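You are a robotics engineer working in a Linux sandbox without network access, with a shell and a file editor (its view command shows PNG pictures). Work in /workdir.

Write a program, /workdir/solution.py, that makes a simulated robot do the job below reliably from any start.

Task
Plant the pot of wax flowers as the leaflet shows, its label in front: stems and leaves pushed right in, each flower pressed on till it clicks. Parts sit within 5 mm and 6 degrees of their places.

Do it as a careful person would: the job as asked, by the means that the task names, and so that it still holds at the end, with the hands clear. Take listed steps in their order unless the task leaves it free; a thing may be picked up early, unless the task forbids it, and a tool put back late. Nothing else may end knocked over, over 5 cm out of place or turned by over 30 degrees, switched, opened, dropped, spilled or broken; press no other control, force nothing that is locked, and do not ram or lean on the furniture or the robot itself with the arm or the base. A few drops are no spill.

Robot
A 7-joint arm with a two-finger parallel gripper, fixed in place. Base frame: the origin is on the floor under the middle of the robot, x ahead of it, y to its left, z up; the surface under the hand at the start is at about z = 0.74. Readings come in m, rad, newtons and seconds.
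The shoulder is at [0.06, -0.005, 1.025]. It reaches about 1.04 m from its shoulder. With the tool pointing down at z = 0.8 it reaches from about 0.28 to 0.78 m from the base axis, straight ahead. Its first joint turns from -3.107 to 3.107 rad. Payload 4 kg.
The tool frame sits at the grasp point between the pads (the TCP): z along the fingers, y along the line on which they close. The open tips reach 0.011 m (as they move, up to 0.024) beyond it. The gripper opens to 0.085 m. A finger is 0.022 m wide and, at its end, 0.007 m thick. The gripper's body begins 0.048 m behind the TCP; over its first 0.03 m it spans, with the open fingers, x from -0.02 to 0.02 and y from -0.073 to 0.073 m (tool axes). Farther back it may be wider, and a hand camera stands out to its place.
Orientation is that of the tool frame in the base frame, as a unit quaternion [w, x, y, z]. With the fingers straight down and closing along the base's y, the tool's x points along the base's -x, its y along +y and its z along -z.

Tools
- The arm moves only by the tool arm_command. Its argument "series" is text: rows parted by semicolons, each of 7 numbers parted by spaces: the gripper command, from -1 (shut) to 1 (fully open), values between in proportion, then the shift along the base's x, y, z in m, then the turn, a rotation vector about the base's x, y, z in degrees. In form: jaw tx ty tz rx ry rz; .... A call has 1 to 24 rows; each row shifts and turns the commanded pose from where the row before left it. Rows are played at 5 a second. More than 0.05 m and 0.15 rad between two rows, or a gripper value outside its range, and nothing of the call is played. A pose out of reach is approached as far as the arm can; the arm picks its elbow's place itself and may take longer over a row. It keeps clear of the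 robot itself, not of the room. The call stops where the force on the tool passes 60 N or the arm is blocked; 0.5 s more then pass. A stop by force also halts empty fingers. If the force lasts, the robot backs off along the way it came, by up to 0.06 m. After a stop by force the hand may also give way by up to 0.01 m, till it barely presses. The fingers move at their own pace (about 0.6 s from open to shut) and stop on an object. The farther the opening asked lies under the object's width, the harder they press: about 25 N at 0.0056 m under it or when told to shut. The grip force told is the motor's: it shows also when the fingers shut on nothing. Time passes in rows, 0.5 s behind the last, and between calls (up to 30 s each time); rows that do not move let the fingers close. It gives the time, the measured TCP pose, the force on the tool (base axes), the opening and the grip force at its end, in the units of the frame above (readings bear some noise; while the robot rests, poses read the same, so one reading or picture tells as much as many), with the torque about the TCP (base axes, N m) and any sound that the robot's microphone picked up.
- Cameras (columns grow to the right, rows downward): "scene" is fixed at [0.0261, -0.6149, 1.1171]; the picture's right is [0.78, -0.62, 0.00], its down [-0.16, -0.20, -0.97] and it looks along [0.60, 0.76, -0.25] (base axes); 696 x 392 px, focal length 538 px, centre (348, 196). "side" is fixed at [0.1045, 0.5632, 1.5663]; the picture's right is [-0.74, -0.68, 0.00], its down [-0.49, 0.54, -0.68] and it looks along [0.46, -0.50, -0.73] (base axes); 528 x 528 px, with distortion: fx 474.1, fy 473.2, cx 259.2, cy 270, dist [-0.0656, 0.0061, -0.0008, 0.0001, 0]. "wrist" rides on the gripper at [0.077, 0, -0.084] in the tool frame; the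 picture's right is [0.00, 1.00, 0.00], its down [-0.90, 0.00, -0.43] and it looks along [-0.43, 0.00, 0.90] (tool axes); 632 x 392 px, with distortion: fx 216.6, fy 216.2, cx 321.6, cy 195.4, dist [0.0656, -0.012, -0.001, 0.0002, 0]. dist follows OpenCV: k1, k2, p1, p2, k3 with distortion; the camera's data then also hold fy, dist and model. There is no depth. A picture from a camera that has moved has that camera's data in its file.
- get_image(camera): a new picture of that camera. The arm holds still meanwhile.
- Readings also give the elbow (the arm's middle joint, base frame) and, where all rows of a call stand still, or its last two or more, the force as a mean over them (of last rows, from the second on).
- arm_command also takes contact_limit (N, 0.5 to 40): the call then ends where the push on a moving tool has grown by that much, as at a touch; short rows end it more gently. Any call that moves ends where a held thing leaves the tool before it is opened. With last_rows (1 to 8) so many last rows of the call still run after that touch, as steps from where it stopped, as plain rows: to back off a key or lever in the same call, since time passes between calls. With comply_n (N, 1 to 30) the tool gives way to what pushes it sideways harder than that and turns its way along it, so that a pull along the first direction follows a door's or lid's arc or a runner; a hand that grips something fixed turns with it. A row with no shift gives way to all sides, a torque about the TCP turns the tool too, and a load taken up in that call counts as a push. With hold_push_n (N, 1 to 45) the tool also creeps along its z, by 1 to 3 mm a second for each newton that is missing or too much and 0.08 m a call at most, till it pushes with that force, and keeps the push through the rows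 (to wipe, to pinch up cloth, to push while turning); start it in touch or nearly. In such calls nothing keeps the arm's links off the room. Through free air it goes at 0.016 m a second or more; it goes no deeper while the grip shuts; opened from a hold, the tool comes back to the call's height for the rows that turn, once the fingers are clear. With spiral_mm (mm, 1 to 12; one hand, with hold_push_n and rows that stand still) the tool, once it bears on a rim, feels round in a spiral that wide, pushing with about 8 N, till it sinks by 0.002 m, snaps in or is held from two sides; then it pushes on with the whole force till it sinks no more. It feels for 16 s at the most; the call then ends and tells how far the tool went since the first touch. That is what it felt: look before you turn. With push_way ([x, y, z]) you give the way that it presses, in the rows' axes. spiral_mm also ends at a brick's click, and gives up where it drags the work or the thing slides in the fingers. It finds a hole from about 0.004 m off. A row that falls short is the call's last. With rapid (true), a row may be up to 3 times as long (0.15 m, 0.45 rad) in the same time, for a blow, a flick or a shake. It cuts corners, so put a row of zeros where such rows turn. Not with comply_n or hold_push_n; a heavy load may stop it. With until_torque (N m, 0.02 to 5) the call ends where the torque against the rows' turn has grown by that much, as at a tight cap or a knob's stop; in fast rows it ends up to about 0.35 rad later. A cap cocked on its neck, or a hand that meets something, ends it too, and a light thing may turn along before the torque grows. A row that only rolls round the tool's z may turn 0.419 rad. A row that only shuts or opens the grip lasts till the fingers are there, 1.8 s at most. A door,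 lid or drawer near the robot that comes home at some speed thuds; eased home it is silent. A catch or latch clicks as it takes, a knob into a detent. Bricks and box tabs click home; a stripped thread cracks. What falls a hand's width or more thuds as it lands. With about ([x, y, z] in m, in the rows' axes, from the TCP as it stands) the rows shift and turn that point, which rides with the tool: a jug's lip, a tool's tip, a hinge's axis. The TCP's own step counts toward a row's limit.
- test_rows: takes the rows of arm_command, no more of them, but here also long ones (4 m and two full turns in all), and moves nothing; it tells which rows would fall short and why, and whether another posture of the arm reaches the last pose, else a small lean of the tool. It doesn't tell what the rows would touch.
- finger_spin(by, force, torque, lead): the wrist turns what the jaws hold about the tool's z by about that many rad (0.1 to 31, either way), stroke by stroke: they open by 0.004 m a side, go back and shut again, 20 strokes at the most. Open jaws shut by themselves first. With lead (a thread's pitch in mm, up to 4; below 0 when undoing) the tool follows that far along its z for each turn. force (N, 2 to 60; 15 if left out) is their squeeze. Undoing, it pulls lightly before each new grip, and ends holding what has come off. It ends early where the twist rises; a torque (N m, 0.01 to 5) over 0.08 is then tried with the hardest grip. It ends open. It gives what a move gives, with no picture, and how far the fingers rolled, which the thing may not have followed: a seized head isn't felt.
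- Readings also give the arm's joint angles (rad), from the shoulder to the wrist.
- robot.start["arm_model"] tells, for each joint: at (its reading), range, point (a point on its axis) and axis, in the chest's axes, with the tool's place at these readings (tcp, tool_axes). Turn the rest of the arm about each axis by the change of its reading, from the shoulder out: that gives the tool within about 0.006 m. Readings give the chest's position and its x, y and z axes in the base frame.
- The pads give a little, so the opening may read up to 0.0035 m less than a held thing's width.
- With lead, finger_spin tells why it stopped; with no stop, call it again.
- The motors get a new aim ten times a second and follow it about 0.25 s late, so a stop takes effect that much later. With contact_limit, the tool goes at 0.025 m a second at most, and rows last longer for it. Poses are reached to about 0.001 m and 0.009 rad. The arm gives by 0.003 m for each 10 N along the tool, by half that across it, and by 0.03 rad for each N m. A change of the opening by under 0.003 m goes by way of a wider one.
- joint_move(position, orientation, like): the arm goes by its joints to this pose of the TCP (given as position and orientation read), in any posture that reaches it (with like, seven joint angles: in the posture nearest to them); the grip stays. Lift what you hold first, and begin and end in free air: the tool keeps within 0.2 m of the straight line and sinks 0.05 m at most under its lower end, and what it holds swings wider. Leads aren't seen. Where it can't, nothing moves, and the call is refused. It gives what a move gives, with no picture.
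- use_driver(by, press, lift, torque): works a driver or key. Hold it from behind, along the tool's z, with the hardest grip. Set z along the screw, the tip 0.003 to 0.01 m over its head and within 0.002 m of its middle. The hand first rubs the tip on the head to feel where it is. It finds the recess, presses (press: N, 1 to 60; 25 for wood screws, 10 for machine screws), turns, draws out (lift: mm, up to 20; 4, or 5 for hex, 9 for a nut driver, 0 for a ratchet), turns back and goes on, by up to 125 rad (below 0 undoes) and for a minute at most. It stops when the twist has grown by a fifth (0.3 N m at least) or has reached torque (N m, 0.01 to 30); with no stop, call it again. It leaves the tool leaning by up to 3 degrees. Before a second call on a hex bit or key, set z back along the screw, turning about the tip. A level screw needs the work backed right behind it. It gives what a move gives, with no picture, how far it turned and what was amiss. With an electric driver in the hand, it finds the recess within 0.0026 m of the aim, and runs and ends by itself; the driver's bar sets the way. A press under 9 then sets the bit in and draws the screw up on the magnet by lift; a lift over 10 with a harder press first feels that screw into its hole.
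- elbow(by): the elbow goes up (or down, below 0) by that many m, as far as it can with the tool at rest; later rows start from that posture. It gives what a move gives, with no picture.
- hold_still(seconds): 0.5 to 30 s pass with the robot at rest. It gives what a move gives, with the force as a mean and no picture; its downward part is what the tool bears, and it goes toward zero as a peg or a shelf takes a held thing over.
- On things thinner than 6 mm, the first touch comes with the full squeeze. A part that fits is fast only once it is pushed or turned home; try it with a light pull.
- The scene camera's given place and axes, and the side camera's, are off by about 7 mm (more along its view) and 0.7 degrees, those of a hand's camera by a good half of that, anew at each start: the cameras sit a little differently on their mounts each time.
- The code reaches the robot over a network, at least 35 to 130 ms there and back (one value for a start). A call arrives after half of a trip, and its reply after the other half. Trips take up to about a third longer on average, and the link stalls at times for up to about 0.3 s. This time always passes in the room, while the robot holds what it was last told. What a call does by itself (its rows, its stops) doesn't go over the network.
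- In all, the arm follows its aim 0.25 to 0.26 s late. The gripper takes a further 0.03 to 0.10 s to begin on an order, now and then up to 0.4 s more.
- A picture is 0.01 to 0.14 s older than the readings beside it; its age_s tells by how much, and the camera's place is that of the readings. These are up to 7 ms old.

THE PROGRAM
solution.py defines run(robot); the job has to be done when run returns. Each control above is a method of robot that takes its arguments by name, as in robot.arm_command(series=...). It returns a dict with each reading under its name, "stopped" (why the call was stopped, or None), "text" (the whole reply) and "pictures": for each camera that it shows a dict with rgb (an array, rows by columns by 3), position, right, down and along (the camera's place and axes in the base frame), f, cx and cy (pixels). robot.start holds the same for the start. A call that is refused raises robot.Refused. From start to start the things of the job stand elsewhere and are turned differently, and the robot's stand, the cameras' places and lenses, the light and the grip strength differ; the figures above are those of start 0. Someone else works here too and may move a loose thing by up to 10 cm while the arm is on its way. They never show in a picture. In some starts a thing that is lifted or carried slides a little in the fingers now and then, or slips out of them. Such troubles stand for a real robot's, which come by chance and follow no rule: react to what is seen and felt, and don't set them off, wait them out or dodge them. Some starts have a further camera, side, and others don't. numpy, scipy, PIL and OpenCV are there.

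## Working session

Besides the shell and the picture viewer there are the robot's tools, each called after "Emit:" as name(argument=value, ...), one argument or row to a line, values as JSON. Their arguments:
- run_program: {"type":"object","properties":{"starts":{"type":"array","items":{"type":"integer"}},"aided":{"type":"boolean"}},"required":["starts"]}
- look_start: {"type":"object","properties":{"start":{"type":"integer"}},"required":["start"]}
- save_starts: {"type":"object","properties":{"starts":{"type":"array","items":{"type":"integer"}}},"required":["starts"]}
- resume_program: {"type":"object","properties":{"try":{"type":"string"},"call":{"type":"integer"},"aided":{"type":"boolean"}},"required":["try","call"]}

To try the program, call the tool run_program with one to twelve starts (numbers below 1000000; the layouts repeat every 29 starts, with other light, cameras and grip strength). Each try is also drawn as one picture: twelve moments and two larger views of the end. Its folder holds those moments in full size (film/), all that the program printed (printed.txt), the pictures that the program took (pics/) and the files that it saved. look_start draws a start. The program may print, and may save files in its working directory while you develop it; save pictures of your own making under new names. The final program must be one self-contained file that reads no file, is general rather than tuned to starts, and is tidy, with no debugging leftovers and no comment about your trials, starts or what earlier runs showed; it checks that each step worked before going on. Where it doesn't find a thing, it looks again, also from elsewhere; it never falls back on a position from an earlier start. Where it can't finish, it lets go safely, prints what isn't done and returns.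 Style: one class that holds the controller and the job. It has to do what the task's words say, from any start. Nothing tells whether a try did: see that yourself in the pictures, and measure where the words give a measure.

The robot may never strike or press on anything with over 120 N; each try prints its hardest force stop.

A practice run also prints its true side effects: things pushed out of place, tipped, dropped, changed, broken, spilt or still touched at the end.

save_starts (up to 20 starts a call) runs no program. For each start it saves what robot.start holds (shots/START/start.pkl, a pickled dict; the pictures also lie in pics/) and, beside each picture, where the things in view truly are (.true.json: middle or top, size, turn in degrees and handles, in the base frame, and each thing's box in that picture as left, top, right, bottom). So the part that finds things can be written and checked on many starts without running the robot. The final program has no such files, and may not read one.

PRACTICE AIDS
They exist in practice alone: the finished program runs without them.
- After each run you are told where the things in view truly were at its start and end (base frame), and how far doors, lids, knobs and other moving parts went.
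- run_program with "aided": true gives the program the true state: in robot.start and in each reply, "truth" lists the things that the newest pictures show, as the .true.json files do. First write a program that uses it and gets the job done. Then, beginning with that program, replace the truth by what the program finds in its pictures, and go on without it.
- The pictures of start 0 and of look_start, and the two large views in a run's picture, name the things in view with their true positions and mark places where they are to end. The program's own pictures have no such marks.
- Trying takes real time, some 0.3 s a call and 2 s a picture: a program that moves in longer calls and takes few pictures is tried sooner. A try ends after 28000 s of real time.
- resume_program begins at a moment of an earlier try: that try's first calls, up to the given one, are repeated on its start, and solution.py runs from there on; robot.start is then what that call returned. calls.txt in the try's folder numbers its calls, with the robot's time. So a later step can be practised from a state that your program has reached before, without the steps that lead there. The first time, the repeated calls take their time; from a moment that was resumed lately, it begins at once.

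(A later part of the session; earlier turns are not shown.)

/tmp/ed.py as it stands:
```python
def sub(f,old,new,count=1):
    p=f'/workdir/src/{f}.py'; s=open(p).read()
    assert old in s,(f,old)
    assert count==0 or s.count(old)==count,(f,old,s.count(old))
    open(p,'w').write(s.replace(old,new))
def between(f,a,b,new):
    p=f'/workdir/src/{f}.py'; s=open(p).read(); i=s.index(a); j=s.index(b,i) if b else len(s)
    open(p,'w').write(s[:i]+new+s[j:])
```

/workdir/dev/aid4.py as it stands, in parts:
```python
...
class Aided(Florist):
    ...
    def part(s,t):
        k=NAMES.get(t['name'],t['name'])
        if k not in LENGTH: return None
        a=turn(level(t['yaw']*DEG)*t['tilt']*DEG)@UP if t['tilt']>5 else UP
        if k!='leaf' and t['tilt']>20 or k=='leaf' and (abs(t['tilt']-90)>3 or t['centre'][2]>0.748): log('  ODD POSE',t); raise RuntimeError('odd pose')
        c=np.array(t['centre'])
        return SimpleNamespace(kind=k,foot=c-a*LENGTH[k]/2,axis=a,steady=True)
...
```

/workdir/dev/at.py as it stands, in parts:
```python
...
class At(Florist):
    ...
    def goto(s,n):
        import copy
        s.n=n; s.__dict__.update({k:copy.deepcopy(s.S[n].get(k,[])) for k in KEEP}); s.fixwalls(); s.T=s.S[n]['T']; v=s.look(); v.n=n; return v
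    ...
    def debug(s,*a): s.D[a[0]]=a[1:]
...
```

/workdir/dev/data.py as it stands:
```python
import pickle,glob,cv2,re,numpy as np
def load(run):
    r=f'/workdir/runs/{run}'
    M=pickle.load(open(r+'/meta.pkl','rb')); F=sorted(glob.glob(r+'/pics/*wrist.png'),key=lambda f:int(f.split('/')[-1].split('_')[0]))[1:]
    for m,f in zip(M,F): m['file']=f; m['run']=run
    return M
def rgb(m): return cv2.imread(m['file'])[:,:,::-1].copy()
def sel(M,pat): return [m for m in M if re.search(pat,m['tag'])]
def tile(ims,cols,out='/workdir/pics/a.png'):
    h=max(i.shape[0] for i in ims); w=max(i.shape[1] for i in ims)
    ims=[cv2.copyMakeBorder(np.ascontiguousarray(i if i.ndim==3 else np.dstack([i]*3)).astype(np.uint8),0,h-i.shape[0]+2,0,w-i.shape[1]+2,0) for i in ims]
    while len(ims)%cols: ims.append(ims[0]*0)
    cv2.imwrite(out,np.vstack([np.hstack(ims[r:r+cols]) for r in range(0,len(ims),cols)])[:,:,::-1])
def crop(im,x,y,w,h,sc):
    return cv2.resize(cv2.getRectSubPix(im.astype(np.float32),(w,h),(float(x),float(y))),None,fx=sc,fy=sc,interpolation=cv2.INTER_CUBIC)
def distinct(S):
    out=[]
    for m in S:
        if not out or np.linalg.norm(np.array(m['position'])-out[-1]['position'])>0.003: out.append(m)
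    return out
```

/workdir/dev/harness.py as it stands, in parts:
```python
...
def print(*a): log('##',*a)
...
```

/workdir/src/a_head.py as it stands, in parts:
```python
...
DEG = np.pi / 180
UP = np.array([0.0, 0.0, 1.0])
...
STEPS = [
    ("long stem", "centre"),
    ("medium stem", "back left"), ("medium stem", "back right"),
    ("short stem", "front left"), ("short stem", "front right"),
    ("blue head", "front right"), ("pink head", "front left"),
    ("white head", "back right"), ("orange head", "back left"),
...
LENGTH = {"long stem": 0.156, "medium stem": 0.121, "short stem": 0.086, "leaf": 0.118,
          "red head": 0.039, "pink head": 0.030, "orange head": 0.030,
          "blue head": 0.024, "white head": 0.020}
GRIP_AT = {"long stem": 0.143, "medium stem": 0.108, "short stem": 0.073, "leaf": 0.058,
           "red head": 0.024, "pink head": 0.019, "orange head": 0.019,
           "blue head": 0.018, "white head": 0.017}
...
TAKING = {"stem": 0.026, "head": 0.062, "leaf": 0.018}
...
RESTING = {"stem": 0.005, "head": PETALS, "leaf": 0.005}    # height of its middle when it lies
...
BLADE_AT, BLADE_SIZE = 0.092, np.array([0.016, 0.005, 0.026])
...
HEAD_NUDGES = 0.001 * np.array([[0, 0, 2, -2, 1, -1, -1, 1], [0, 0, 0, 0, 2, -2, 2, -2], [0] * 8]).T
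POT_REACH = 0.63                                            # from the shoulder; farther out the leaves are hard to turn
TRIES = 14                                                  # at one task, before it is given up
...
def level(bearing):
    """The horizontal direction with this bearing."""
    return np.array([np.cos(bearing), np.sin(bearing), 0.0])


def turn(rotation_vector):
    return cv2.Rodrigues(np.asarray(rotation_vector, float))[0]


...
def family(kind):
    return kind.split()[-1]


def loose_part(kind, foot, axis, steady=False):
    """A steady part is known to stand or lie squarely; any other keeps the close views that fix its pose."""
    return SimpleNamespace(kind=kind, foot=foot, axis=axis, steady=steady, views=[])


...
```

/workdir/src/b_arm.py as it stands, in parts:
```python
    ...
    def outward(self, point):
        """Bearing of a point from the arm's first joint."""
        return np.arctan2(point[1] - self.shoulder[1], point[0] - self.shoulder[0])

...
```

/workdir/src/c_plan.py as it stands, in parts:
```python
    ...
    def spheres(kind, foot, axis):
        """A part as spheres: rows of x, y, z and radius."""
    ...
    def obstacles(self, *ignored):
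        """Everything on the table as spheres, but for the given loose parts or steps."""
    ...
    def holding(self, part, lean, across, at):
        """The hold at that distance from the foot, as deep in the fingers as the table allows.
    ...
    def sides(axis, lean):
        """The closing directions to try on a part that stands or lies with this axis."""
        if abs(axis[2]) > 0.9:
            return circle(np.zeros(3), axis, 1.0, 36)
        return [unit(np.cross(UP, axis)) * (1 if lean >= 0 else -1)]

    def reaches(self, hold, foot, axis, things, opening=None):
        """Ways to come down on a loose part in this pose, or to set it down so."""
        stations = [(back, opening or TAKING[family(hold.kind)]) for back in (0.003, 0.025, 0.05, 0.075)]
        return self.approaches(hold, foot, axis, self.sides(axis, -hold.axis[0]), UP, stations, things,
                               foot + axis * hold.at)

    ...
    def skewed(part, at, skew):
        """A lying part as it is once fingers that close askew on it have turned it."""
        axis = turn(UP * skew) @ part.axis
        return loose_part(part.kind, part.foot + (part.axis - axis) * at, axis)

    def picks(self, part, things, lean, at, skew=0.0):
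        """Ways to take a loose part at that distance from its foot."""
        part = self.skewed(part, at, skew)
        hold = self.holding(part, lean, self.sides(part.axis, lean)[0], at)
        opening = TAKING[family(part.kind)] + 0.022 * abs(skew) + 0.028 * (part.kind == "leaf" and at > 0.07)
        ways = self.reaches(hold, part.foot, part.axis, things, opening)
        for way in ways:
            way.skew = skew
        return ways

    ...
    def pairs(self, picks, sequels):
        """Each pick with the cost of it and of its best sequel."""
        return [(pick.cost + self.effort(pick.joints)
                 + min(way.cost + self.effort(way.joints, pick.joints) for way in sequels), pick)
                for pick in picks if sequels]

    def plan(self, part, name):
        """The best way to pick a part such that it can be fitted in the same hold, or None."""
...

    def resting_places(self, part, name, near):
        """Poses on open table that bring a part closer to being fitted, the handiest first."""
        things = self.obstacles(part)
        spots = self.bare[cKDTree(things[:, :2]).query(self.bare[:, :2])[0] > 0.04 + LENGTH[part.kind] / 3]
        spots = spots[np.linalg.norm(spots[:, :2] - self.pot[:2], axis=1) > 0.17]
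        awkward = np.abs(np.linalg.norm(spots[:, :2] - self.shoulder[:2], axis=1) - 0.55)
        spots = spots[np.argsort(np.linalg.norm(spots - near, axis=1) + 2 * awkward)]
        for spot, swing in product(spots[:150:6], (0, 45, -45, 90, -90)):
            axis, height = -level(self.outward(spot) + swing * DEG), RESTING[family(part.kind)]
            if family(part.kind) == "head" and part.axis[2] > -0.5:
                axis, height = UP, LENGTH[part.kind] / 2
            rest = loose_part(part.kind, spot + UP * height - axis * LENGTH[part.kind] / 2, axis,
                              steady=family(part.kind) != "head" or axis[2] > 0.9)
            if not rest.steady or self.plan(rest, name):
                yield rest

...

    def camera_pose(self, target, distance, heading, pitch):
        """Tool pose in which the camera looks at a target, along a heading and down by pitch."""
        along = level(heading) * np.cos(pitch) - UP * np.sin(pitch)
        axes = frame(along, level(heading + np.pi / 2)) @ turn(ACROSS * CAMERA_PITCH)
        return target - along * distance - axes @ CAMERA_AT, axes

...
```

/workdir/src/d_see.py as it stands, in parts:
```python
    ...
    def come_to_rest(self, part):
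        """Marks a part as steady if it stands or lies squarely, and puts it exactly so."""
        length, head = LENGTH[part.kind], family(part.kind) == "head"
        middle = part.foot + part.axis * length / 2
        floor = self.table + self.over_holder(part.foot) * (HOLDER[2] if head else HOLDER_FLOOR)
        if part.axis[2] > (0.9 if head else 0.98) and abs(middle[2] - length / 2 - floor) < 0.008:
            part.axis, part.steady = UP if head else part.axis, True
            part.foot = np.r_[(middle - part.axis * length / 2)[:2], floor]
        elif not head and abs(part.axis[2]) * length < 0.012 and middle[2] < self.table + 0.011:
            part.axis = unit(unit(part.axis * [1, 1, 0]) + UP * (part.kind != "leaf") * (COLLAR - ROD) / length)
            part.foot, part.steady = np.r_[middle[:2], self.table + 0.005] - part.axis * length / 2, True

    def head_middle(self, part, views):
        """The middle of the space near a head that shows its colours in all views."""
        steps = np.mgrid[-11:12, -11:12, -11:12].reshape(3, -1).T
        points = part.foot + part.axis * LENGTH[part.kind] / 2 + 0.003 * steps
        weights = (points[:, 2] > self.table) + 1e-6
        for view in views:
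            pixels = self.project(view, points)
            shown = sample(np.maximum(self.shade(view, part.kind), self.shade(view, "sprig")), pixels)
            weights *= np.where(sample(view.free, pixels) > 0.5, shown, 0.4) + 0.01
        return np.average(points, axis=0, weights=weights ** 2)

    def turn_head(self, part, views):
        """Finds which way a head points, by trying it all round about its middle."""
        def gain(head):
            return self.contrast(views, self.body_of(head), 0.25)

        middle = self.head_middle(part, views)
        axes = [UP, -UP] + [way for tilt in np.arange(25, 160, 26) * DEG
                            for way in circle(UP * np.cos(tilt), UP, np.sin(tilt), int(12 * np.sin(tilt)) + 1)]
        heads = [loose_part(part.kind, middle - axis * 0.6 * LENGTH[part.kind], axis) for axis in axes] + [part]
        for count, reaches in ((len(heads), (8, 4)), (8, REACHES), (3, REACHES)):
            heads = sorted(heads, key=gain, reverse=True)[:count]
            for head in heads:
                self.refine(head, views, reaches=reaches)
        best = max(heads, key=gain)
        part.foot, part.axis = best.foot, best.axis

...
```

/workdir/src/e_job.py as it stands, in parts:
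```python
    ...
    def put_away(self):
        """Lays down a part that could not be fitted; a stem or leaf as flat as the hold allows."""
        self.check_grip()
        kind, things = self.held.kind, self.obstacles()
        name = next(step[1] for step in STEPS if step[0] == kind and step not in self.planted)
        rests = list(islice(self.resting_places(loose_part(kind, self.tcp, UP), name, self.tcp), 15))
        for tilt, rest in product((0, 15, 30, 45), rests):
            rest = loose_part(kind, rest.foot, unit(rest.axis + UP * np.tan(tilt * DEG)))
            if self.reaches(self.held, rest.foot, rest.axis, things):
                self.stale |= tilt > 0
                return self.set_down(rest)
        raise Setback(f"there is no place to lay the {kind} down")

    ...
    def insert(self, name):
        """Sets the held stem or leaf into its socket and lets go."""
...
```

```bash
cd /workdir && sed -n 420,800p src/d_see.py
```

```text
        middle = self.head_middle(part, views)
        axes = [UP, -UP] + [way for tilt in np.arange(25, 160, 26) * DEG
                            for way in circle(UP * np.cos(tilt), UP, np.sin(tilt), int(12 * np.sin(tilt)) + 1)]
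        heads = [loose_part(part.kind, middle - axis * 0.6 * LENGTH[part.kind], axis) for axis in axes] + [part]
        for count, reaches in ((len(heads), (8, 4)), (8, REACHES), (3, REACHES)):
            heads = sorted(heads, key=gain, reverse=True)[:count]
            for head in heads:
                self.refine(head, views, reaches=reaches)
        best = max(heads, key=gain)
        part.foot, part.axis = best.foot, best.axis

    def find_head(self, views, kind):
        """The head of this kind, taken to stand upright, if the views show it."""
        low, high = self.masked(views, pot=True), self.masked(views)
        for walled, view in zip(low, high):
            soil = np.zeros_like(view.free)
            self.blot(view, soil, circle(self.pot, UP, RIM_INNER - 0.004, 24), 1)
            view.free &= walled.free | soil
        shades = [np.maximum(self.shade(view, kind), (kind not in TINTS) * self.shade(view, "sprig")) for view in views]
        raised, peaks = self.footprint(self.holder) | self.footprint(self.pot_hull()), []
        for height in np.arange(0.018, 0.22, 0.012):
            seen, where = (low, self.field) if height < 0.02 else (high, raised)
            plan = self.consensus(seen, shades, height, 2)
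            score = (ring_mean(plan, 0, 0.018) - ring_mean(plan, 0.028, 0.04)) * where
            peaks.append((score.max() - 0.5 * height, self.on_grid(summit(score), height)))
        score, middle = max(peaks, key=lambda peak: peak[0])
        part = loose_part(kind, middle - UP * 0.018, UP, steady=middle[2] < self.table + 0.02)
        self.refine(part, self.clear_of(views, part))
        part.steady = False
        self.debug(kind, score)
        return part if score > 0.2 else None

    def find_standing(self, views, kind):
        """A further stem of this kind that stands in the holder, found by its collar; or None."""
        collars = self.plan_of(views, "sprig", HOLDER_FLOOR + GRIP_AT[kind], 2) * self.footprint(self.holder)
        collars = cv2.filter2D(collars, -1, disc(0.005) / disc(0.005).sum())
        for other in self.loose:
            collars[self.footprint(circle(other.foot, UP, 0.02, 12)) > 0] = 0
        part = loose_part(kind, self.on_grid(summit(collars), HOLDER_FLOOR), UP, steady=True)
        views = self.clear_of(views, part)
        support = self.refine(part, views)
        gains = {other: self.contrast(views, self.body_of(loose_part(other, part.foot, part.axis)), 0.3)
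                 for other in LENGTH if family(other) == "stem"}
        self.debug("standing", kind, collars.max(), support, gains)
        return part if collars.max() > 0.6 and support > 0.5 and max(gains, key=gains.get) == kind else None

    @staticmethod
    def longest_line(points):
        """The two ends of the longest unbroken straight run among points, or None."""
        best, ends, random = 9, None, np.random.default_rng(0)
        for first in points[random.integers(len(points), size=300)] if len(points) else ():
            rays = points - first
            reach = np.linalg.norm(rays, axis=1)
            rays, reach = rays[reach < 0.16], reach[reach < 0.16]
            if not (reach > 0.035).any():
                continue
            way = unit(random.choice(rays[reach > 0.035]))
            along = rays @ way
            along = np.sort(along[reach ** 2 - along ** 2 < 0.0035 ** 2])
            run = max(np.split(along, np.flatnonzero(np.diff(along) > 0.014) + 1), key=np.ptp)
            score = len(np.unique(run // 0.004)) + 0.01 * len(run)
            if score > best:
                best, ends = score, first + np.outer(run[[0, -1]], way)
        return ends

    def name_rod(self, views, ends, kinds, known=None):
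        """The stem or leaf of these kinds that fits the views best along a line, or None."""
        tries = []
        for kind, (low, top), from_top in product(sorted(set(kinds)), (ends, ends[::-1]), (True, False)):
            axis = unit(top - low)
            part = loose_part(kind, top - axis * LENGTH[kind] if from_top else low, axis)
            clear = self.clear_of(views, known or part)
            self.refine(part, clear, 0.006)
            if min(part.foot[2], (part.foot + part.axis * LENGTH[kind])[2]) > self.table - 0.01:
                self.come_to_rest(part)
                support = self.refine(part, clear)
                tries.append((self.contrast(clear, self.body_of(part), 0.4), support, part))
        gain, support, part = max(tries, key=lambda one: one[0], default=(0, 0, None))
        self.debug("rod", ends, [(t[2].kind, round(float(t[0])), round(t[1], 2)) for t in tries])
        return part if gain > 20 and support > 0.5 else None

    def find_rods(self, views, kinds):
        """Adds those of these stems and leaves to the loose parts that the views show, the low ones first."""
        for heights in (np.array([0.005]), np.arange(0.005, 0.21, 0.004)):
            if not kinds:
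                return
            low, high = self.masked(views, pot=True), self.masked(views)
            points = np.vstack([self.on_grid(np.argwhere(
                self.field * self.plan_of(low if height < 0.05 else high, "sprig", height, 2) > 0.6), height)
                for height in heights])
            for _ in range(8):
                ends = self.longest_line(points) if kinds else None
                if ends is None:
                    break
                part, spent = self.name_rod(views, ends, kinds), np.c_[np.linspace(*ends, 50), np.zeros(50)]
                if part is not None:
                    self.loose.append(part)
                    kinds.remove(part.kind)
                    spent = np.vstack([spent, self.spheres(part.kind, part.foot, part.axis)])
                points = points[(cdist(points, spent[:, :3]) - spent[:, 3]).min(1) > 0.006]

    def find_parts(self, views):
        """Lists the loose parts anew; tells whether all were found that are still needed."""
        views = [self.without(view, self.backdrop) for view in views]
        needed = [step[0] for step in STEPS if step not in self.planted]
        self.loose, rods = [], [kind for kind in needed if family(kind) != "head"]
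        for kind in needed:
            part = self.find_standing(views, kind) if family(kind) == "stem" else None
            if part is not None:
                self.loose.append(part)
                rods.remove(kind)
        self.find_rods(views, rods)
        for kind in sorted(needed, key=lambda kind: kind not in TINTS):
            part = self.find_head(views, kind) if family(kind) == "head" else None
            if part is not None:
                self.loose.append(part)
        return len(self.loose) == len(needed)

    # ------------------------------------------------------------ looking around

    def views_of(self, target, distance, ways, count):
        """So many views of a target, from the first free ones of these ways: heading from outward and pitch."""
        views = []
        for heading, pitch in np.radians([*ways, *SPARE_VIEWS]):
            if len(views) < count and self.viewpoint(target, distance, self.outward(target) + heading, pitch):
                views.append(self.look())
        return views

    def overlook(self, bearing, reach, pitch, distance=0.42):
        """A view from high up of the table at this bearing and distance from the robot, if it can be had."""
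        target = np.r_[self.shoulder[:2], self.table] + reach * level(bearing)
        return [self.look()] if self.viewpoint(target, distance, bearing + np.pi, pitch * DEG) else []

    def seek_pot(self):
        """Looks from side to side for the pot; gives its rough place."""
        first, views = self.outward(self.tcp if self.pot is None else self.pot), []
        for swing in (0, 30, -30, 60, -60, 90, -90):
            views += self.overlook(first + swing * DEG, 0.57, 106, 0.48)
            if views:
                self.orient(views, first + swing * DEG)
                place = self.spot_pot(views)
                if place is not None:
                    return place
        raise Setback("the pot was not seen")

    def place_pot(self, place):
        """Takes the pot to be about here. If it was moved, then this is now where it belongs."""
        if self.pot is None or np.linalg.norm(place - self.pot) > 0.02:
            self.home = place
        self.pot = place

    def measure_pot(self, others=()):
        """Measures the pot from all round, and which way its label faces; gives the views."""
        height = 0.08 if len(self.planted) > 4 else 0.0
        views = self.views_of(self.pot, 0.18 + height, ((250, 55), (180, 60), (110, 55), (40, 60)), count=4)
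        self.pot_lost = len(views) < 2 or not self.fit_pot(views)
        if self.pot_lost:
            raise Setback("the pot could not be measured")
        self.mount_doubt = 0.2
        if not self.planted:
            views += self.views_of(self.pot, 0.28, ((30, 33), (330, 33)), count=1)
            score = self.label_score([*views, *others], self.pot, self.pot_yaw)
            self.debug("label", score)
            self.pot_yaw += np.pi * (score < -0.03)
        return views

    def survey(self):
        """Finds everything on the table anew, each time from slightly other places."""
        self.grip(0.006)
        middle = self.outward(self.seek_pot() if self.pot_lost else self.pot)
        side, views = np.sign(self.outward(self.tcp) - middle + 1e-9), []
        self.surveys += 1
        aside = (0.0, 0.0, 1.0, -1.0)[self.surveys % 4]
        for reach, pitch, bearings in SURVEY:
            for bearing in bearings:
                views += self.overlook(middle + (side * bearing + 5 * aside) * DEG, reach + 0.02 * abs(aside), pitch)
        self.orient(views, middle)
        place = self.spot_pot(views)
        if place is None:
            self.pot_lost = True
            raise Setback("the pot was not seen")
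        rim = self.pot_body(place, 0.0, rings=False)
        self.align(self.masked(views), rim, [*SHIFTS[:2] * 0.005, *MOUNT_ERRORS * self.mount_doubt])
        self.place_pot(rim.place)
        self.map_furniture(views)
        complete = self.find_parts(views)
        views += self.measure_pot(views)
        if not complete:
            views += self.views_of(self.pot - UP * 0.05, 0.3, ((320, 40), (260, 40), (180, 50), (100, 40)), count=4)
            complete = self.find_parts(views)
        if not complete:
            for nook in self.nooks:
                views += self.views_of(nook, 0.28, ((0, 60), (335, 50), (25, 50)), count=3)
            self.find_parts(views)
        self.stale = False

    def lose(self, part, reason):
        """Forgets a loose part that is not as it was taken to be."""
        self.loose, self.stale = [other for other in self.loose if other is not part], True
        raise Setback(f"the {part.kind} {reason}")

    def inspect(self, part):
        """Measures from close by how a loose part lies."""
        head = family(part.kind) == "head"
        middle, things = part.foot + part.axis * LENGTH[part.kind] / 2, self.obstacles(part)
        distance, ways = 0.16 if head else 0.2, []
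        things = things[np.linalg.norm(things[:, :3] - middle, axis=1) > 0.03]
        for pitch, heading in product((33, 55) if head else (55, 70), (300, 230, 130, 60, 180)):
            eye = self.camera_pose(middle, distance, self.outward(middle) + heading * DEG, pitch * DEG)
            if self.sight(eye[0] + eye[1] @ CAMERA_AT, middle, things) > 0.012:
                ways.append((heading, pitch))
        self.grip(0.006)
        views = self.views_of(middle, distance, ways + [(250, 80), (110, 80), (180, 80)], count=3)
        clear = self.clear_of(views, part)
        if head:
            self.turn_head(part, clear)
        else:
            self.refine(part, clear, 0.006, WIDE_REACHES)
            found = self.name_rod(views, part.foot + np.outer([0, LENGTH[part.kind]], part.axis), [part.kind], part)
            part.foot, part.axis = (found or part).foot, (found or part).axis
        self.come_to_rest(part)
        support = self.refine(part, clear)
        self.debug("inspected", part, support, len(views))
        if len(views) < 2 or support < 0.35:
            self.lose(part, "was not seen from close by")
        part.views = views

    def track(self, part, strict=True):
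        """Corrects a loose part's pose from a new view; if strict, it must still be there."""
        views, seen = self.clear_of([self.look()], part), loose_part(part.kind, part.foot, part.axis, part.steady)
        support = self.refine(seen, views, reaches=WIDE_REACHES)
        moved = np.linalg.norm(seen.foot - part.foot + (seen.axis - part.axis) * GRIP_AT[part.kind])
        self.debug("tracked", seen, support, moved, strict)
        if strict and (support < 0.3 or moved > (0.006 if part.views else 0.012)):
            self.lose(part, "is not where it was")
        if part.views and (family(part.kind) == "head" or not part.steady):
            self.refine(part, self.clear_of(part.views, part) + views)
        elif support > 0.4:
            part.foot, part.axis = seen.foot, seen.axis

    def track_pot(self, view):
        """Corrects the pot's pose from a view that looks down on its rim; a flat view does not tell its distance."""
        ray, body = unit(self.camera(view)[0] - self.pot), self.pot_body(self.pot, self.pot_yaw)
        if ray[2] < 0.06:
            return
        toward = unit(ray * [1, 1, 0])
        moves = [np.cross(UP, toward) * 0.0015, toward * 0.0015 * (ray[2] > 0.45), TURNS[2] * 0.008]
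        support = self.align(self.masked([view]), body, moves, WIDE_REACHES)
        self.debug("pot tracked", body, support)
        if support < 0.3:
            self.pot_lost = True
            raise Setback("the pot is not where it was")
        self.pot, self.pot_yaw = body.place, np.arctan2(body.axes[1, 0], body.axes[0, 0])

    def held_body(self, slide=0.0, swing=0.0):
        """The held part's body, had it slid toward its foot and swung about the grip by that much."""
        hold = self.held
        axis = turn(ACROSS * swing) @ hold.axis
        foot = hold.foot + hold.axis * hold.at - axis * (hold.at + slide)
        body = self.part_body(hold.kind, self.tcp + self.axes @ foot, self.axes @ axis,
                              self.axes @ np.cross(axis, ACROSS))
        for piece in body.pieces[1:] if family(hold.kind) == "stem" else ():
            piece.shade, piece.sign = "light", -1    # between the fingers the collar is nearly black
        return body

    def petal_drift(self, view):
        """By how many pixels the held head's petals have moved in the picture since it was taken."""
        pictures = []
        for one in (self.held.view, view):
            light = self.shade(one, "light")
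            detail = blur(light, 1) - blur(light, 3)
            pictures.append(np.clip(128 + 50 * detail / np.sqrt(blur(detail ** 2, 6) + 1e-4), 0, 255).astype(np.uint8))
        hold = self.held
        middle = self.tcp + self.axes @ (hold.foot + hold.axis * LENGTH[hold.kind] * 0.75)
        column, row = self.project(view, middle).astype(int)
        match = cv2.matchTemplate(pictures[1][row - 38:row + 39, column - 24:column + 25],
                                  pictures[0][row - 18:row + 19, column - 22:column + 23], cv2.TM_CCOEFF_NORMED).max(1)
        best = np.clip(match.argmax(), 1, len(match) - 2)
        before, peak, after = match[best - 1:best + 2]
        self.debug("drift", best - 20 + (after - before) / (4 * peak - 2 * before - 2 * after), peak)
        return abs(best - 20 + (after - before) / (4 * peak - 2 * before - 2 * after))

    def fit_rod(self, view, sliding, swinging):
        """Corrects the hold of a stem or leaf; a slide or swing shows only with its foot against a clear ground."""
        hold, view = self.held, self.without(view, self.parts() + [0, 0, 0, 0.002])
        bodies = [self.held_body(0.0, share * 16 * DEG) if swinging else self.held_body(share * 0.008)
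                  for share in np.linspace(-1, 1, 41)]
        tips = self.project(view, np.array([body.place + body.axes[:, 1] * ROD for body in bodies]))
        end = np.argmax(sample(self.shade(view, "green"), tips) < 0.15)
        around = tips[end] + [[-8, 2], [0, -3], [8, 2]]
        clear = end and sample(self.shade(view, "green"), around).max() < 0.15 and sample(view.free, tips)[end] == 1
        body = bodies[end - 1] if clear else self.held_body()
        grip = body.axes[:, 2] * hold.at
        moves = [self.axes[:, 1] * 0.001, 0.02 * pivot(grip, body.axes[:, 1])]
        if clear:
            moves += [body.axes[:, 2] * 0.0015 * sliding, self.axes[:, 0] * 0.0005 * sliding * swinging,
                      0.03 * pivot(grip, self.axes[:, 1]) * swinging]
        support = self.align([view], body, moves, REACHES if clear else WIDE_REACHES)
        self.debug("hold", support, clear * 0.001, (end - 21) * 0.8, ((body.place - self.tcp) @ self.axes - hold.foot) * 1000)
        if support > 0.4:
            hold.foot, hold.axis = (body.place - self.tcp) @ self.axes, body.axes[:, 2] @ self.axes

    def track_hold(self, view):
        """Follows a part that shifts in the fingers. A head or leaf that shifts far has to be taken anew."""
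        hold = self.held
        if family(hold.kind) == "head":
            slid = self.petal_drift(view) > 2.5
        else:
            self.fit_rod(view, sliding=hold.kind != "leaf", swinging=True)
            slid = hold.kind == "leaf" and np.linalg.norm(hold.axis - hold.first_axis) > 8 * DEG
        if slid:
            raise Setback(f"the {hold.kind} has slid in the fingers")

    def planted_body(self, step, across=None, proud=0.0, lean=0.0):
        """The body of a planted part that stands proud of its seat and leans outward by that much."""
        foot, axis = self.seat(*step)
        middle = self.socket(step[1])[0] - axis * (SOCKET_DEPTH - proud) / 2
        leaning = turn(level(self.pot_yaw + SOCKETS[step[1]][0] + np.pi / 2) * lean)
        return self.part_body(step[0], middle + leaning @ (foot + axis * proud - middle), leaning @ axis, across,
                              hidden=SOCKET_DEPTH - proud + 0.002)

    def fit_planted(self, views, step, doubt, *guess):
        """Fits a planted part whose height is in that much doubt. Gives its body and the share of its outline seen."""
        body, (mouth, axis) = self.planted_body(step, *guess), self.socket(step[1])
        arm = mouth - axis * SOCKET_DEPTH / 2 - body.place
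        moves = [*(0.025 * pivot(arm, way) for way in body.axes.T[:2]), *SHIFTS[:2] * 0.0005,
                 axis * doubt, np.r_[0, 0, 0, body.axes[:, 2] * 0.1 * (step[0] == "leaf")]]
        return body, self.align(self.masked(views, step, stem_step(step[1])), body, moves, WIDE_REACHES)

    def verify(self, step, views=()):
        """Makes sure that a part is in its seat, from new views if these do not show it; gives the views that do."""
        foot, axis = self.seat(*step)
        top = foot + axis * (LENGTH[step[0]] - 0.015)
        for ways in (None, ((250, 55), (130, 55), (190, 60), (40, 60)), ((300, 45), (60, 45), (180, 75), (220, 70))):
            if ways:
                self.grip(0.006)
                views = self.views_of(top, 0.16, ways, count=2)
            body, support = self.fit_planted(views, step, 0.002) if views else (None, 0.0)
            self.debug("verify", step, body, support)
            if support > 0.4 and abs((body.place - foot) @ axis) < 0.005:
                return views
        self.planted.remove(step)
        self.stale = True
        raise Setback(f"the {step[0]} is not in its place")

    def stem_top(self, views, name):
        """The tip of the peg on a planted stem."""
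        step = stem_step(name)
        body, support = self.fit_planted(views, step, 0.0007)
        self.debug("stem top", step, body, support)
        if support < 0.3:
            raise Setback(f"the {step[0]} is not to be seen in its socket")
        return body.place + body.axes[:, 2] * LENGTH[step[0]]

    def measure_blade(self, name):
        """The normal of a planted leaf's blade, and how far the leaf stands proud of its seat."""
        step = ("leaf", name)
        foot, axis = self.seat(*step)
        inward = (np.arctan2(-axis[1], -axis[0]) - self.outward(foot)) / DEG
        self.grip(0.006)
        views = self.views_of(foot + axis * BLADE_AT, 0.16, [(inward + swing, pitch) for swing, pitch in (
            (0, 65), (50, 35), (-50, 35), (25, 60), (-25, 60))], count=3)
        clear = self.masked(views, step)
        guesses = product(circle(np.zeros(3), axis, 1.0, 24)[:12], np.arange(0, 0.025, 0.006), np.radians([1, 3, 6]))
        guesses = sorted(guesses, key=lambda guess: -self.contrast(clear, self.planted_body(step, *guess), 0.25))
        fits = [self.fit_planted(views, step, 0.003, *guess) for guess in guesses[:6]]
        body, support = max(fits, key=lambda fit: fit[1])
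        self.debug("blade", step, body, support, len(views))
        if support < 0.55:
            self.planted.remove(step)
            self.stale = True
            raise Setback("the leaf is not in its socket")
        return unit(np.cross(axis, np.cross(body.axes[:, 1], axis))), (body.place - foot) @ axis
```

```bash
cd /workdir && cp -r src /tmp/src_bak6 && python dev/rp.py 041_start2018 041_start2020 041_start2022 && python - <<'E'
import pickle,numpy as np,sys
sys.path.insert(0,'dev')
C=pickle.load(open('/tmp/heads.pkl','rb'))
from collections import defaultdict
D=defaultdict(list)
for c in C:
    if c['t']['tilt']>3: D[c['p'].kind].append((c['t']['tilt'],round(c['t']['centre'][2],3)))
for k,v in D.items(): print(k,sorted(set(v)))
E
grep -h "inspected.*head False" runs/0[2-4]*/log.txt | awk '{print $2,$9}' | sed 's/ [0-9]*\// /' | sort | uniq -c | sort -k2,2 -k3n | awk '{printf "%s:%s x%s  ",$2,$3,$1}'
```

```text
041_start2018 220 72
041_start2020 387 136
041_start2022 287 111
white head [(45, 0.787), (47, 0.754), (47, 0.755), (48, 0.755), (49, 0.754), (178, 0.75)]
pink head [(51, 0.758), (57, 0.757), (59, 0.758)]
orange head [(52, 0.758), (148, 0.754), (157, 0.753)]
blue head [(67, 0.754), (175, 0.751)]
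blue:67 x2  blue:175 x7  orange:0 x1  orange:52 x1  orange:136 x9  orange:148 x2  orange:157 x3  pink:0 x1  pink:51 x3  pink:57 x1  pink:59 x1  pink:143 x2  pink:146 x9  pink:170 x7  red:72 x1  white:0 x2  white:45 x1  white:47 x3  white:48 x1  white:49 x1  white:178 x2  
```

```bash
cd /workdir && cat > /tmp/e1.py <<'E'
exec(open('/tmp/ed.py').read())
between('c_plan','        for spot, swing in product(spots[:150:6]','    def camera_pose','''        length, head = LENGTH[part.kind], family(part.kind) == "head"
        for tilt, spot in product(np.radians(HEAD_TILTS if head else [90]), spots[:150:6]):
            for swing in np.radians((0, 45, -45, 90, -90) if tilt else [0]):
                axis = UP * np.cos(tilt) - level(self.outward(spot) + swing) * np.sin(tilt)
                middle = spot + UP * (RESTING[family(part.kind)] if tilt else length / 2)
                rest = loose_part(part.kind, middle - axis * length / 2, axis, steady=not (head and tilt))
                if not rest.steady or self.plan(rest, name):
                    yield rest

    def plan_detour(self, part, name):
        """A pick for a part that cannot be fitted from where it lies, and where to set it down; or None."""
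        things, usual, picks = self.obstacles(part), GRIP_AT[part.kind], []
        rod = family(part.kind) != "head"
        places = [usual * share for share in (1, 0.7, 0.45, 0.2)[:4 if rod else 1]] + [BLADE_AT] * (part.kind == "leaf")
        skews = np.arange(-2, 3) * (20 if rod else 36) * DEG if abs(part.axis[2]) <= 0.9 else [0.0]
        for at, skew in product(places, skews):
            turned = self.skewed(part, at, skew)
            load = self.spheres(part.kind, turned.foot, turned.axis)
            on_blade = part.kind == "leaf" and at == usual
            if rod and skew and (on_blade or (cdist(load[:, :3], things[:, :3]) - load[:, 3:]).min() < 0.008):
                continue
            for lean in np.arange(-150, 151, 15 if rod else 10) * DEG:
                for way in self.picks(part, things, lean, at, skew):
                    way.cost += rod * 0.3 * abs(abs(lean) - 90 * DEG) + 15 * abs(at - usual) + (3 - 1.5 * rod) * abs(skew)
                    picks.append((lean, way))
        picks.sort(key=lambda pair: pair[1].cost)
        for rest in self.resting_places(part, name, part.foot) if picks else ():
            ways = [way for lean, way in picks
                    if TOOL_LEANS[0] < lean - np.copysign(np.arccos(rest.axis[2]), lean) < TOOL_LEANS[1]]
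            rated = [pair for way in ways[:40]
                     for pair in self.pairs([way], self.reaches(way.hold, rest.foot, rest.axis, things))]
            if rated:
                return min(rated, key=lambda pair: pair[0])[1], rest
        return None

''')
sub('c_plan','''        opening = TAKING[family(part.kind)] + 0.022 * abs(skew) + 0.028 * (part.kind == "leaf" and at > 0.07)
''','''        opening = TAKING[family(part.kind)] + 0.028 * (part.kind == "leaf" and at > 0.07)
        opening += 0.022 * abs(skew) * (family(part.kind) != "head")
''')
sub('a_head','''POT_REACH = ''','''HEAD_TILTS = (0, 30, 50, 65, 75, 90, 130)                   # degrees; a head is set down as upright as can be
TOOL_LEANS = (-62 * DEG, 47 * DEG)                          # close over the table, with the camera above and below
POT_REACH = ''')
E
python /tmp/e1.py && cat > /tmp/p1.py <<'E'
exec(open('dev/at.py').read())
import time
for run,pics in (('041_start2018',(160,167,174,181,195)),('041_start2020',(226,246))):
    s=At(run)
    for n in pics:
        s.goto(n+1); kind='pink head' if '2018' in run else 'orange head'
        p=[q for q in s.loose if q.kind==kind][0]; name=[st[1] for st in STEPS if st[0]==kind][0]
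        t=time.time(); d=s.plan_detour(p,name)
        print(run,n,p.foot,'tilt %.0f'%np.degrees(np.arccos(p.axis[2])),'%.1fs'%(time.time()-t), d and ('lean %.0f skew %.0f room %.1f cost %.1f rest tilt %.0f'%(np.arctan2(-d[0].hold.axis[0],-d[0].hold.axis[2])/DEG,d[0].skew/DEG,d[0].room*1000,d[0].cost,np.degrees(np.arccos(d[1].axis[2]))),d[1].foot))
# limits of tool lean on open table
s.goto(226); 
for tilt in (0,50,75):
  out=[]
  for lean in range(-150,151,5):
    ax=UP*np.cos(tilt*DEG)-level(0)*np.sin(tilt*DEG); mid=np.array([0.5,-0.15,0.74+(0.0225 if tilt else 0.015)])
    best=0
    for sw in (0,90,180):
        a=turn(UP*sw*DEG)@ax; r=loose_part('pink head',mid-a*0.015,a)
        h=s.holding(r,lean*DEG,s.sides(a,lean)[0],0.019)
        W=s.reaches(h,r.foot,r.axis,np.array([[5,5,5,0.]])); best=max([best]+[w.room for w in W])
    if best: out.append((int(lean-np.copysign(tilt,lean)),int(best*1000)))
  print(tilt,out)
E
python /tmp/p1.py
```

```text
041_start2018 160 [0.3817 0.1073 0.7685] tilt 167 21.7s ('lean 110 skew 0 room 6.3 cost 1.9 rest tilt 65', array([0.5264, 0.2851, 0.7562]))
041_start2018 167 [0.5018 0.2622 0.7689] tilt 170 24.4s ('lean 110 skew 0 room 6.3 cost 2.7 rest tilt 65', array([0.5264, 0.2851, 0.7562]))
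041_start2018 174 [0.5759 0.2475 0.7669] tilt 143 26.7s ('lean 80 skew 0 room 8.9 cost 1.2 rest tilt 50', array([0.5432, 0.279 , 0.7529]))
041_start2018 181 [0.5004 0.2614 0.7686] tilt 169 25.4s ('lean 120 skew 0 room 4.5 cost 2.4 rest tilt 75', array([0.526 , 0.2858, 0.7586]))
041_start2018 195 [0.5693 0.2348 0.7667] tilt 143 24.6s ('lean 80 skew 36 room 9.3 cost 3.0 rest tilt 50', array([0.5432, 0.279 , 0.7529]))
041_start2020 226 [0.5103 0.0173 0.7668] tilt 135 28.0s ('lean 150 skew 36 room 4.1 cost 4.4 rest tilt 130', array([ 0.6214, -0.0669,  0.7721]))
041_start2020 246 [0.5095 0.0188 0.7655] tilt 129 28.1s ('lean 70 skew -72 room 1.7 cost 7.1 rest tilt 30', array([ 0.601 , -0.0758,  0.7495]))
0 [(-70, 1), (-65, 10), (-60, 19), (-55, 25), (-50, 29), (-45, 32), (-40, 35), (-35, 38), (-30, 41), (-25, 43), (-20, 45), (-15, 47), (-10, 49), (-5, 50), (0, 51), (5, 50), (10, 49), (15, 47), (20, 45), (25, 43), (30, 41), (35, 38), (40, 31), (45, 19), (50, 7)]
50 [(-70, 7), (-65, 16), (-60, 25), (-55, 31), (-50, 35), (-45, 38), (-40, 42), (-35, 44), (-30, 47), (-25, 49), (-20, 51), (-15, 53), (-10, 55), (-5, 56), (0, 58), (5, 56), (10, 55), (15, 53), (20, 51), (25, 49), (30, 47), (35, 44), (40, 37), (45, 25), (-50, 35), (-45, 38), (-40, 42), (-35, 44), (-30, 47), (-25, 49), (-20, 51), (-15, 53), (-10, 55), (-5, 56), (0, 58), (5, 56), (10, 55), (15, 53), (20, 51), (25, 49), (30, 47), (35, 44), (40, 37), (45, 25), (50, 13), (55, 1)]
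75 [(-70, 5), (-65, 15), (-60, 24), (-55, 30), (-50, 33), (-45, 37), (-40, 40), (-35, 43), (-30, 45), (-25, 48), (-20, 50), (-15, 52), (-10, 53), (-5, 55), (0, 56), (5, 55), (10, 53), (15, 52), (20, 50), (25, 48), (30, 45), (35, 43), (40, 35), (45, 23), (50, 11), (-70, 5), (-65, 15), (-60, 24), (-55, 30), (-50, 33), (-45, 37), (-40, 40), (-35, 43), (-30, 45), (-25, 48), (-20, 50), (-15, 52), (-10, 53), (-5, 55), (0, 56), (5, 55), (10, 53), (15, 52), (20, 50), (25, 48), (30, 45), (35, 43), (40, 35), (45, 23), (50, 11)]
```

```bash
cd /workdir && cat > /tmp/e2.py <<'E'
exec(open('/tmp/ed.py').read())
between('c_plan','    def resting_places(','    def camera_pose','''    def resting_places(self, part, name, tilt):
        """Poses with this tilt on open table that bring a part closer to being fitted, the handiest first."""
        things, length, head = self.obstacles(part), LENGTH[part.kind], family(part.kind) == "head"
        spots = self.bare[cKDTree(things[:, :2]).query(self.bare[:, :2])[0] > 0.04 + length / 3]
        spots = spots[np.linalg.norm(spots[:, :2] - self.pot[:2], axis=1) > 0.17]
        awkward = np.abs(np.linalg.norm(spots[:, :2] - self.shoulder[:2], axis=1) - 0.55)
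        spots = spots[np.argsort(np.linalg.norm(spots - part.foot, axis=1) + 2 * awkward)]
        for spot, swing in product(spots[:150:6], (0, 45, -45, 90, -90) if tilt else [0]):
            axis = UP * np.cos(tilt) - level(self.outward(spot) + swing * DEG) * np.sin(tilt)
            middle = spot + UP * (RESTING[family(part.kind)] if tilt else length / 2)
            rest = loose_part(part.kind, middle - axis * length / 2, axis, steady=not (head and tilt))
            if not rest.steady or self.plan(rest, name):
                yield rest

    def any_picks(self, part):
        """All ways to take a loose part in whatever hold, the best first."""
        things, usual, picks = self.obstacles(part), GRIP_AT[part.kind], []
        rod = family(part.kind) != "head"
        places = [usual * share for share in (1, 0.7, 0.45, 0.2)] + [BLADE_AT] * (part.kind == "leaf")
        skews = np.arange(-2, 3) * (20 if rod else 36) * DEG if abs(part.axis[2]) <= 0.9 else [0.0]
        for at, skew in product(places if rod else [usual], skews):
            turned = self.skewed(part, at, skew)
            load = self.spheres(part.kind, turned.foot, turned.axis)
            on_blade = part.kind == "leaf" and at == usual
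            if rod and skew and (on_blade or (cdist(load[:, :3], things[:, :3]) - load[:, 3:]).min() < 0.008):
                continue
            for lean in range(-150, 151, 15):
                for way in self.picks(part, things, lean * DEG, at, skew):
                    way.cost += (0.005 * abs(abs(lean) - 90) + 15 * abs(at - usual) + 1.5 * abs(skew) if rod
                                 else 3 * abs(skew))
                    way.lean = lean
                    picks.append(way)
        return sorted(picks, key=lambda way: way.cost)

    def plan_detour(self, part, name):
        """A pick for a part that cannot be fitted from where it lies, and where to set it down; or None."""
        things, picks, rated = self.obstacles(part), self.any_picks(part), []
        for tilt in HEAD_TILTS if family(part.kind) == "head" else [90]:
            ways = [way for way in picks if TOOL_LEANS[0] < way.lean - np.copysign(tilt, way.lean) < TOOL_LEANS[1]]
            for rest in self.resting_places(part, name, tilt * DEG) if ways else ():
                found = [(cost + 0.045 * tilt, way, rest) for way in ways[:40]
                         for cost, _ in self.pairs([way], self.reaches(way.hold, rest.foot, rest.axis, things))]
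                rated += found
                if found:
                    break
        return min(rated, key=lambda one: one[0])[1:] if rated else None

''')
sub('a_head','''HEAD_TILTS = (0, 30, 50, 65, 75, 90, 130)                   # degrees; a head is set down as upright as can be
TOOL_LEANS = (-62 * DEG, 47 * DEG)                          # close over the table, with the camera above and below
''','''HEAD_TILTS = (0, 30, 55, 75, 130)                           # degrees; a fallen head is set down as upright as can be
TOOL_LEANS = (-62, 47)                                      # degrees; the most at the table, camera above and below
''')
sub('e_job','''        rests = list(islice(self.resting_places(loose_part(kind, self.tcp, UP), name, self.tcp), 15))
''','''        usual = 0.0 if family(kind) == "head" else 90 * DEG
        rests = list(islice(self.resting_places(loose_part(kind, self.tcp, UP), name, usual), 15))
''')
E
python /tmp/e2.py && sed -i '/^# limits/,$d' /tmp/p1.py && python /tmp/p1.py
```

```text
041_start2018 160 [0.3817 0.1073 0.7685] tilt 167 0.6s ('lean 135 skew 0 room 14.6 cost 0.3 rest tilt 130', array([0.5432, 0.279 , 0.7721]))
041_start2018 167 [0.5018 0.2622 0.7689] tilt 170 1.0s ('lean 150 skew 0 room 15.8 cost 0.2 rest tilt 130', array([0.5432, 0.279 , 0.7721]))
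041_start2018 174 [0.5759 0.2475 0.7669] tilt 143 0.3s ('lean 90 skew 0 room 13.1 cost 0.5 rest tilt 55', array([0.5364, 0.2852, 0.7539]))
041_start2018 181 [0.5004 0.2614 0.7686] tilt 169 0.8s ('lean 135 skew 0 room 15.4 cost 0.2 rest tilt 130', array([0.5432, 0.279 , 0.7721]))
041_start2018 195 [0.5693 0.2348 0.7667] tilt 143 0.3s ('lean 135 skew 0 room 17.5 cost 0.1 rest tilt 130', array([0.5432, 0.279 , 0.7721]))
041_start2020 226 [0.5103 0.0173 0.7668] tilt 135 0.2s ('lean 150 skew 36 room 4.1 cost 4.4 rest tilt 130', array([ 0.6214, -0.0669,  0.7721]))
041_start2020 246 [0.5095 0.0188 0.7655] tilt 129 0.3s ('lean 150 skew 36 room 11.9 cost 2.9 rest tilt 130', array([ 0.6063, -0.082 ,  0.7721]))
```

```bash
cd /workdir && cat > /tmp/e3.py <<'E'
exec(open('/tmp/ed.py').read())
sub('a_head','''HEAD_TILTS = (0, 30, 55, 75, 130)                           # degrees; a fallen head is set down as upright as can be
''','''HEAD_TILTS = {0: 0, 30: 1.5, 55: 2.5, 75: 3.5, 130: 11}     # degrees at which a head may be set down, and their cost
''')
sub('c_plan','''        for tilt in HEAD_TILTS if family(part.kind) == "head" else [90]:
''','''        for tilt, extra in HEAD_TILTS.items() if family(part.kind) == "head" else [(90, 0)]:
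''')
sub('c_plan','''(cost + 0.045 * tilt, way, rest)''','''(cost + extra, way, rest)''')
sub('c_plan','''                if found:
                    break
''','''                if found:
                    self.debug("detour", tilt, min(one[0] for one in found))
                    break
''')
E
python /tmp/e3.py && sed -i 's/^import time/import time\nAt.debug=lambda s,*a: a[0]=="detour" and print("   ",a[1],round(a[2],1))/' /tmp/p1.py && python /tmp/p1.py
```

```text
    75 7.9
    130 12.6
041_start2018 160 [0.3817 0.1073 0.7685] tilt 167 0.6s ('lean 120 skew 0 room 11.3 cost 0.8 rest tilt 75', array([0.526 , 0.2858, 0.7586]))
    75 7.9
    130 12.2
041_start2018 167 [0.5018 0.2622 0.7689] tilt 170 1.0s ('lean 120 skew 0 room 14.5 cost 0.3 rest tilt 75', array([0.526 , 0.2858, 0.7586]))
    55 5.2
    75 5.6
    130 11.6
041_start2018 174 [0.5759 0.2475 0.7669] tilt 143 0.3s ('lean 90 skew 0 room 13.1 cost 0.5 rest tilt 55', array([0.5364, 0.2852, 0.7539]))
    75 9.5
    130 12.3
041_start2018 181 [0.5004 0.2614 0.7686] tilt 169 0.8s ('lean 120 skew 0 room 4.5 cost 2.4 rest tilt 75', array([0.526 , 0.2858, 0.7586]))
    55 6.7
    75 6.9
    130 11.5
041_start2018 195 [0.5693 0.2348 0.7667] tilt 143 0.3s ('lean 90 skew 36 room 15.2 cost 2.1 rest tilt 55', array([0.5364, 0.2852, 0.7539]))
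    130 16.0
041_start2020 226 [0.5103 0.0173 0.7668] tilt 135 0.2s ('lean 150 skew 36 room 4.1 cost 4.4 rest tilt 130', array([ 0.6214, -0.0669,  0.7721]))
    30 10.7
    55 11.5
    75 12.5
    130 14.4
041_start2020 246 [0.5095 0.0188 0.7655] tilt 129 0.2s ('lean 75 skew -72 room 1.1 cost 7.3 rest tilt 30', array([ 0.5938, -0.0877,  0.7495]))
```

```bash
cd /workdir && cat > /tmp/e4.py <<'E'
exec(open('/tmp/ed.py').read())
sub('a_head','130: 11}','130: 15}')
sub('c_plan','''                    way.cost += (0.005 * abs(abs(lean) - 90) + 15 * abs(at - usual) + 1.5 * abs(skew) if rod
                                 else 3 * abs(skew))
                    way.lean = lean
                    picks.append(way)
        return sorted(picks, key=lambda way: way.cost)
''','''                    way.cost += (0.005 * abs(abs(lean) - 90) + 15 * abs(at - usual) + 1.5 * abs(skew) if rod
                                 else 4 * abs(skew))
                    way.lean = lean
                    picks.append(way)
        return sorted((way for way in picks if rod or way.room > 0.003), key=lambda way: way.cost)
''')
E
python /tmp/e4.py && python /tmp/p1.py; grep -n "pink" runs/041_start2022/log.txt | tail -30 | cut -c1-140
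```

```text
    75 7.9
    130 16.6
041_start2018 160 [0.3817 0.1073 0.7685] tilt 167 0.6s ('lean 120 skew 0 room 11.3 cost 0.8 rest tilt 75', array([0.526 , 0.2858, 0.7586]))
    75 7.9
    130 16.2
041_start2018 167 [0.5018 0.2622 0.7689] tilt 170 1.0s ('lean 120 skew 0 room 14.5 cost 0.3 rest tilt 75', array([0.526 , 0.2858, 0.7586]))
    55 5.2
    75 5.6
    130 15.6
041_start2018 174 [0.5759 0.2475 0.7669] tilt 143 0.4s ('lean 90 skew 0 room 13.1 cost 0.5 rest tilt 55', array([0.5364, 0.2852, 0.7539]))
    75 9.5
    130 16.3
041_start2018 181 [0.5004 0.2614 0.7686] tilt 169 0.9s ('lean 120 skew 0 room 4.5 cost 2.4 rest tilt 75', array([0.526 , 0.2858, 0.7586]))
    55 7.4
    75 6.9
    130 15.5
041_start2018 195 [0.5693 0.2348 0.7667] tilt 143 0.3s ('lean 105 skew 0 room 7.6 cost 1.5 rest tilt 75', array([0.5458, 0.2805, 0.7586]))
    130 20.6
041_start2020 226 [0.5103 0.0173 0.7668] tilt 135 0.2s ('lean 150 skew 36 room 4.1 cost 5.1 rest tilt 130', array([ 0.6214, -0.0669,  0.7721]))
    130 19.0
041_start2020 246 [0.5095 0.0188 0.7655] tilt 129 0.2s ('lean 150 skew 36 room 11.9 cost 3.6 rest tilt 130', array([ 0.6063, -0.082 ,  0.7721]))
123:    pink head False [ 0.714 -0.081  0.74 ] [1.9 1.1 0.0] tilt 0/0
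147:  inspected pink head True [0.8 1.1 0.0] tilt 0/0 0.96 3 t489 c337 p109
149:pink head t503 c344 p111 lean 0 at 0.019 skew 0 room 24.6 cost 0.0
155:!! DROP pink head from pot [ 0.04 -0.02  0.2 ] t520 c359 p116
156:## Setback: the pink head is not in the hand.
164:    pink head False [0.643 0.07  0.804] !![2.0 -0.5 -3.7] tilt 7/146 yaw -64
169:  inspected pink head False [-0.1 -1.1 0.1] tilt 145/146 yaw 99 0.92 3 t609 c411 p135
178:    pink head False [0.639 0.068 0.804] !![0.4 -1.6 -4.6] tilt 19/146 yaw -68
183:  inspected pink head False [0.2 -1.0 -0.1] tilt 146/146 yaw 100 0.91 3 t698 c462 p154
192:    pink head False [0.639 0.067 0.803] !![1.1 -2.7 -5.4] tilt 20/146 yaw -65
197:  inspected pink head False [0.3 -0.8 -0.5] tilt 147/146 yaw 99 0.91 3 t784 c512 p173
206:    pink head False [0.645 0.067 0.803] !![3.2 -2.3 -5.1] tilt 7/146 yaw -34
211:  inspected pink head False [0.1 -0.8 0.0] tilt 147/146 yaw 98 0.93 3 t870 c562 p192
220:    pink head False [0.644 0.07  0.804] !![2.3 -0.3 -4.2] tilt 6/146 yaw -66
225:  inspected pink head False [0.4 -0.8 0.3] tilt 147/146 yaw 100 0.89 3 t959 c612 p211
234:    pink head False [0.638 0.067 0.804] !![0.3 -2.2 -4.9] tilt 23/146 yaw -68
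239:  inspected pink head False [-0.0 -0.8 -0.7] tilt 147/146 yaw 100 0.91 3 t1048 c662 p230
248:    pink head False [0.638 0.067 0.804] !![0.4 -2.3 -4.9] tilt 22/146 yaw -67
253:  inspected pink head False [0.1 -0.8 0.1] tilt 147/146 yaw 100 0.90 3 t1136 c712 p249
262:    pink head False [0.644 0.067 0.803] !![2.9 -2.5 -4.8] tilt 9/146 yaw -41
267:  inspected pink head False [0.2 -0.9 -0.1] tilt 147/146 yaw 97 0.94 3 t1221 c762 p268
276:    pink head False [0.644 0.07  0.804] !![2.4 -0.6 -4.3] tilt 5/146 yaw -47
281:  inspected pink head False [0.2 -0.9 -0.0] tilt 147/146 yaw 98 0.91 3 t1310 c813 p287
284:## Not done: pink head (front left); white head (back right); orange head (back left); red head (centre); leaf (left); leaf (right).
```

```bash
cd /workdir && cat > /tmp/p2.py <<'E'
exec(open('dev/at.py').read())
import time
s=At('041_start2022'); V=[s.goto(n) for n in (133,134,135)]
tile([np.ascontiguousarray(v.rgb[40:340,150:490].clip(0,255).astype(np.uint8)) for v in V],3,'pics/a.png')
s.goto(136); print(s.pot,s.pot_yaw/DEG,s.planted)
p=[q for q in s.loose if q.kind=='pink head'][0]; print(p.foot,p.axis,(p.foot+p.axis*.015-s.pot)@turn(UP*s.pot_yaw))
P=s.any_picks(p); print(len(P),[(w.lean,round(w.skew/DEG),round(w.room*1000,1)) for w in P[:10]])
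print(s.plan_detour(p,'front left'))
E
python /tmp/p2.py
```

```text
[0.6088 0.0593 0.8127] -80.0259117312561 [('long stem', 'centre'), ('medium stem', 'back left'), ('medium stem', 'back right'), ('short stem', 'front left'), ('short stem', 'front right'), ('blue head', 'front right')]
[0.6514 0.0704 0.8354] [-0.5667 -0.0365 -0.8231] [-0.0045  0.0354  0.0104]
0 []
None
```

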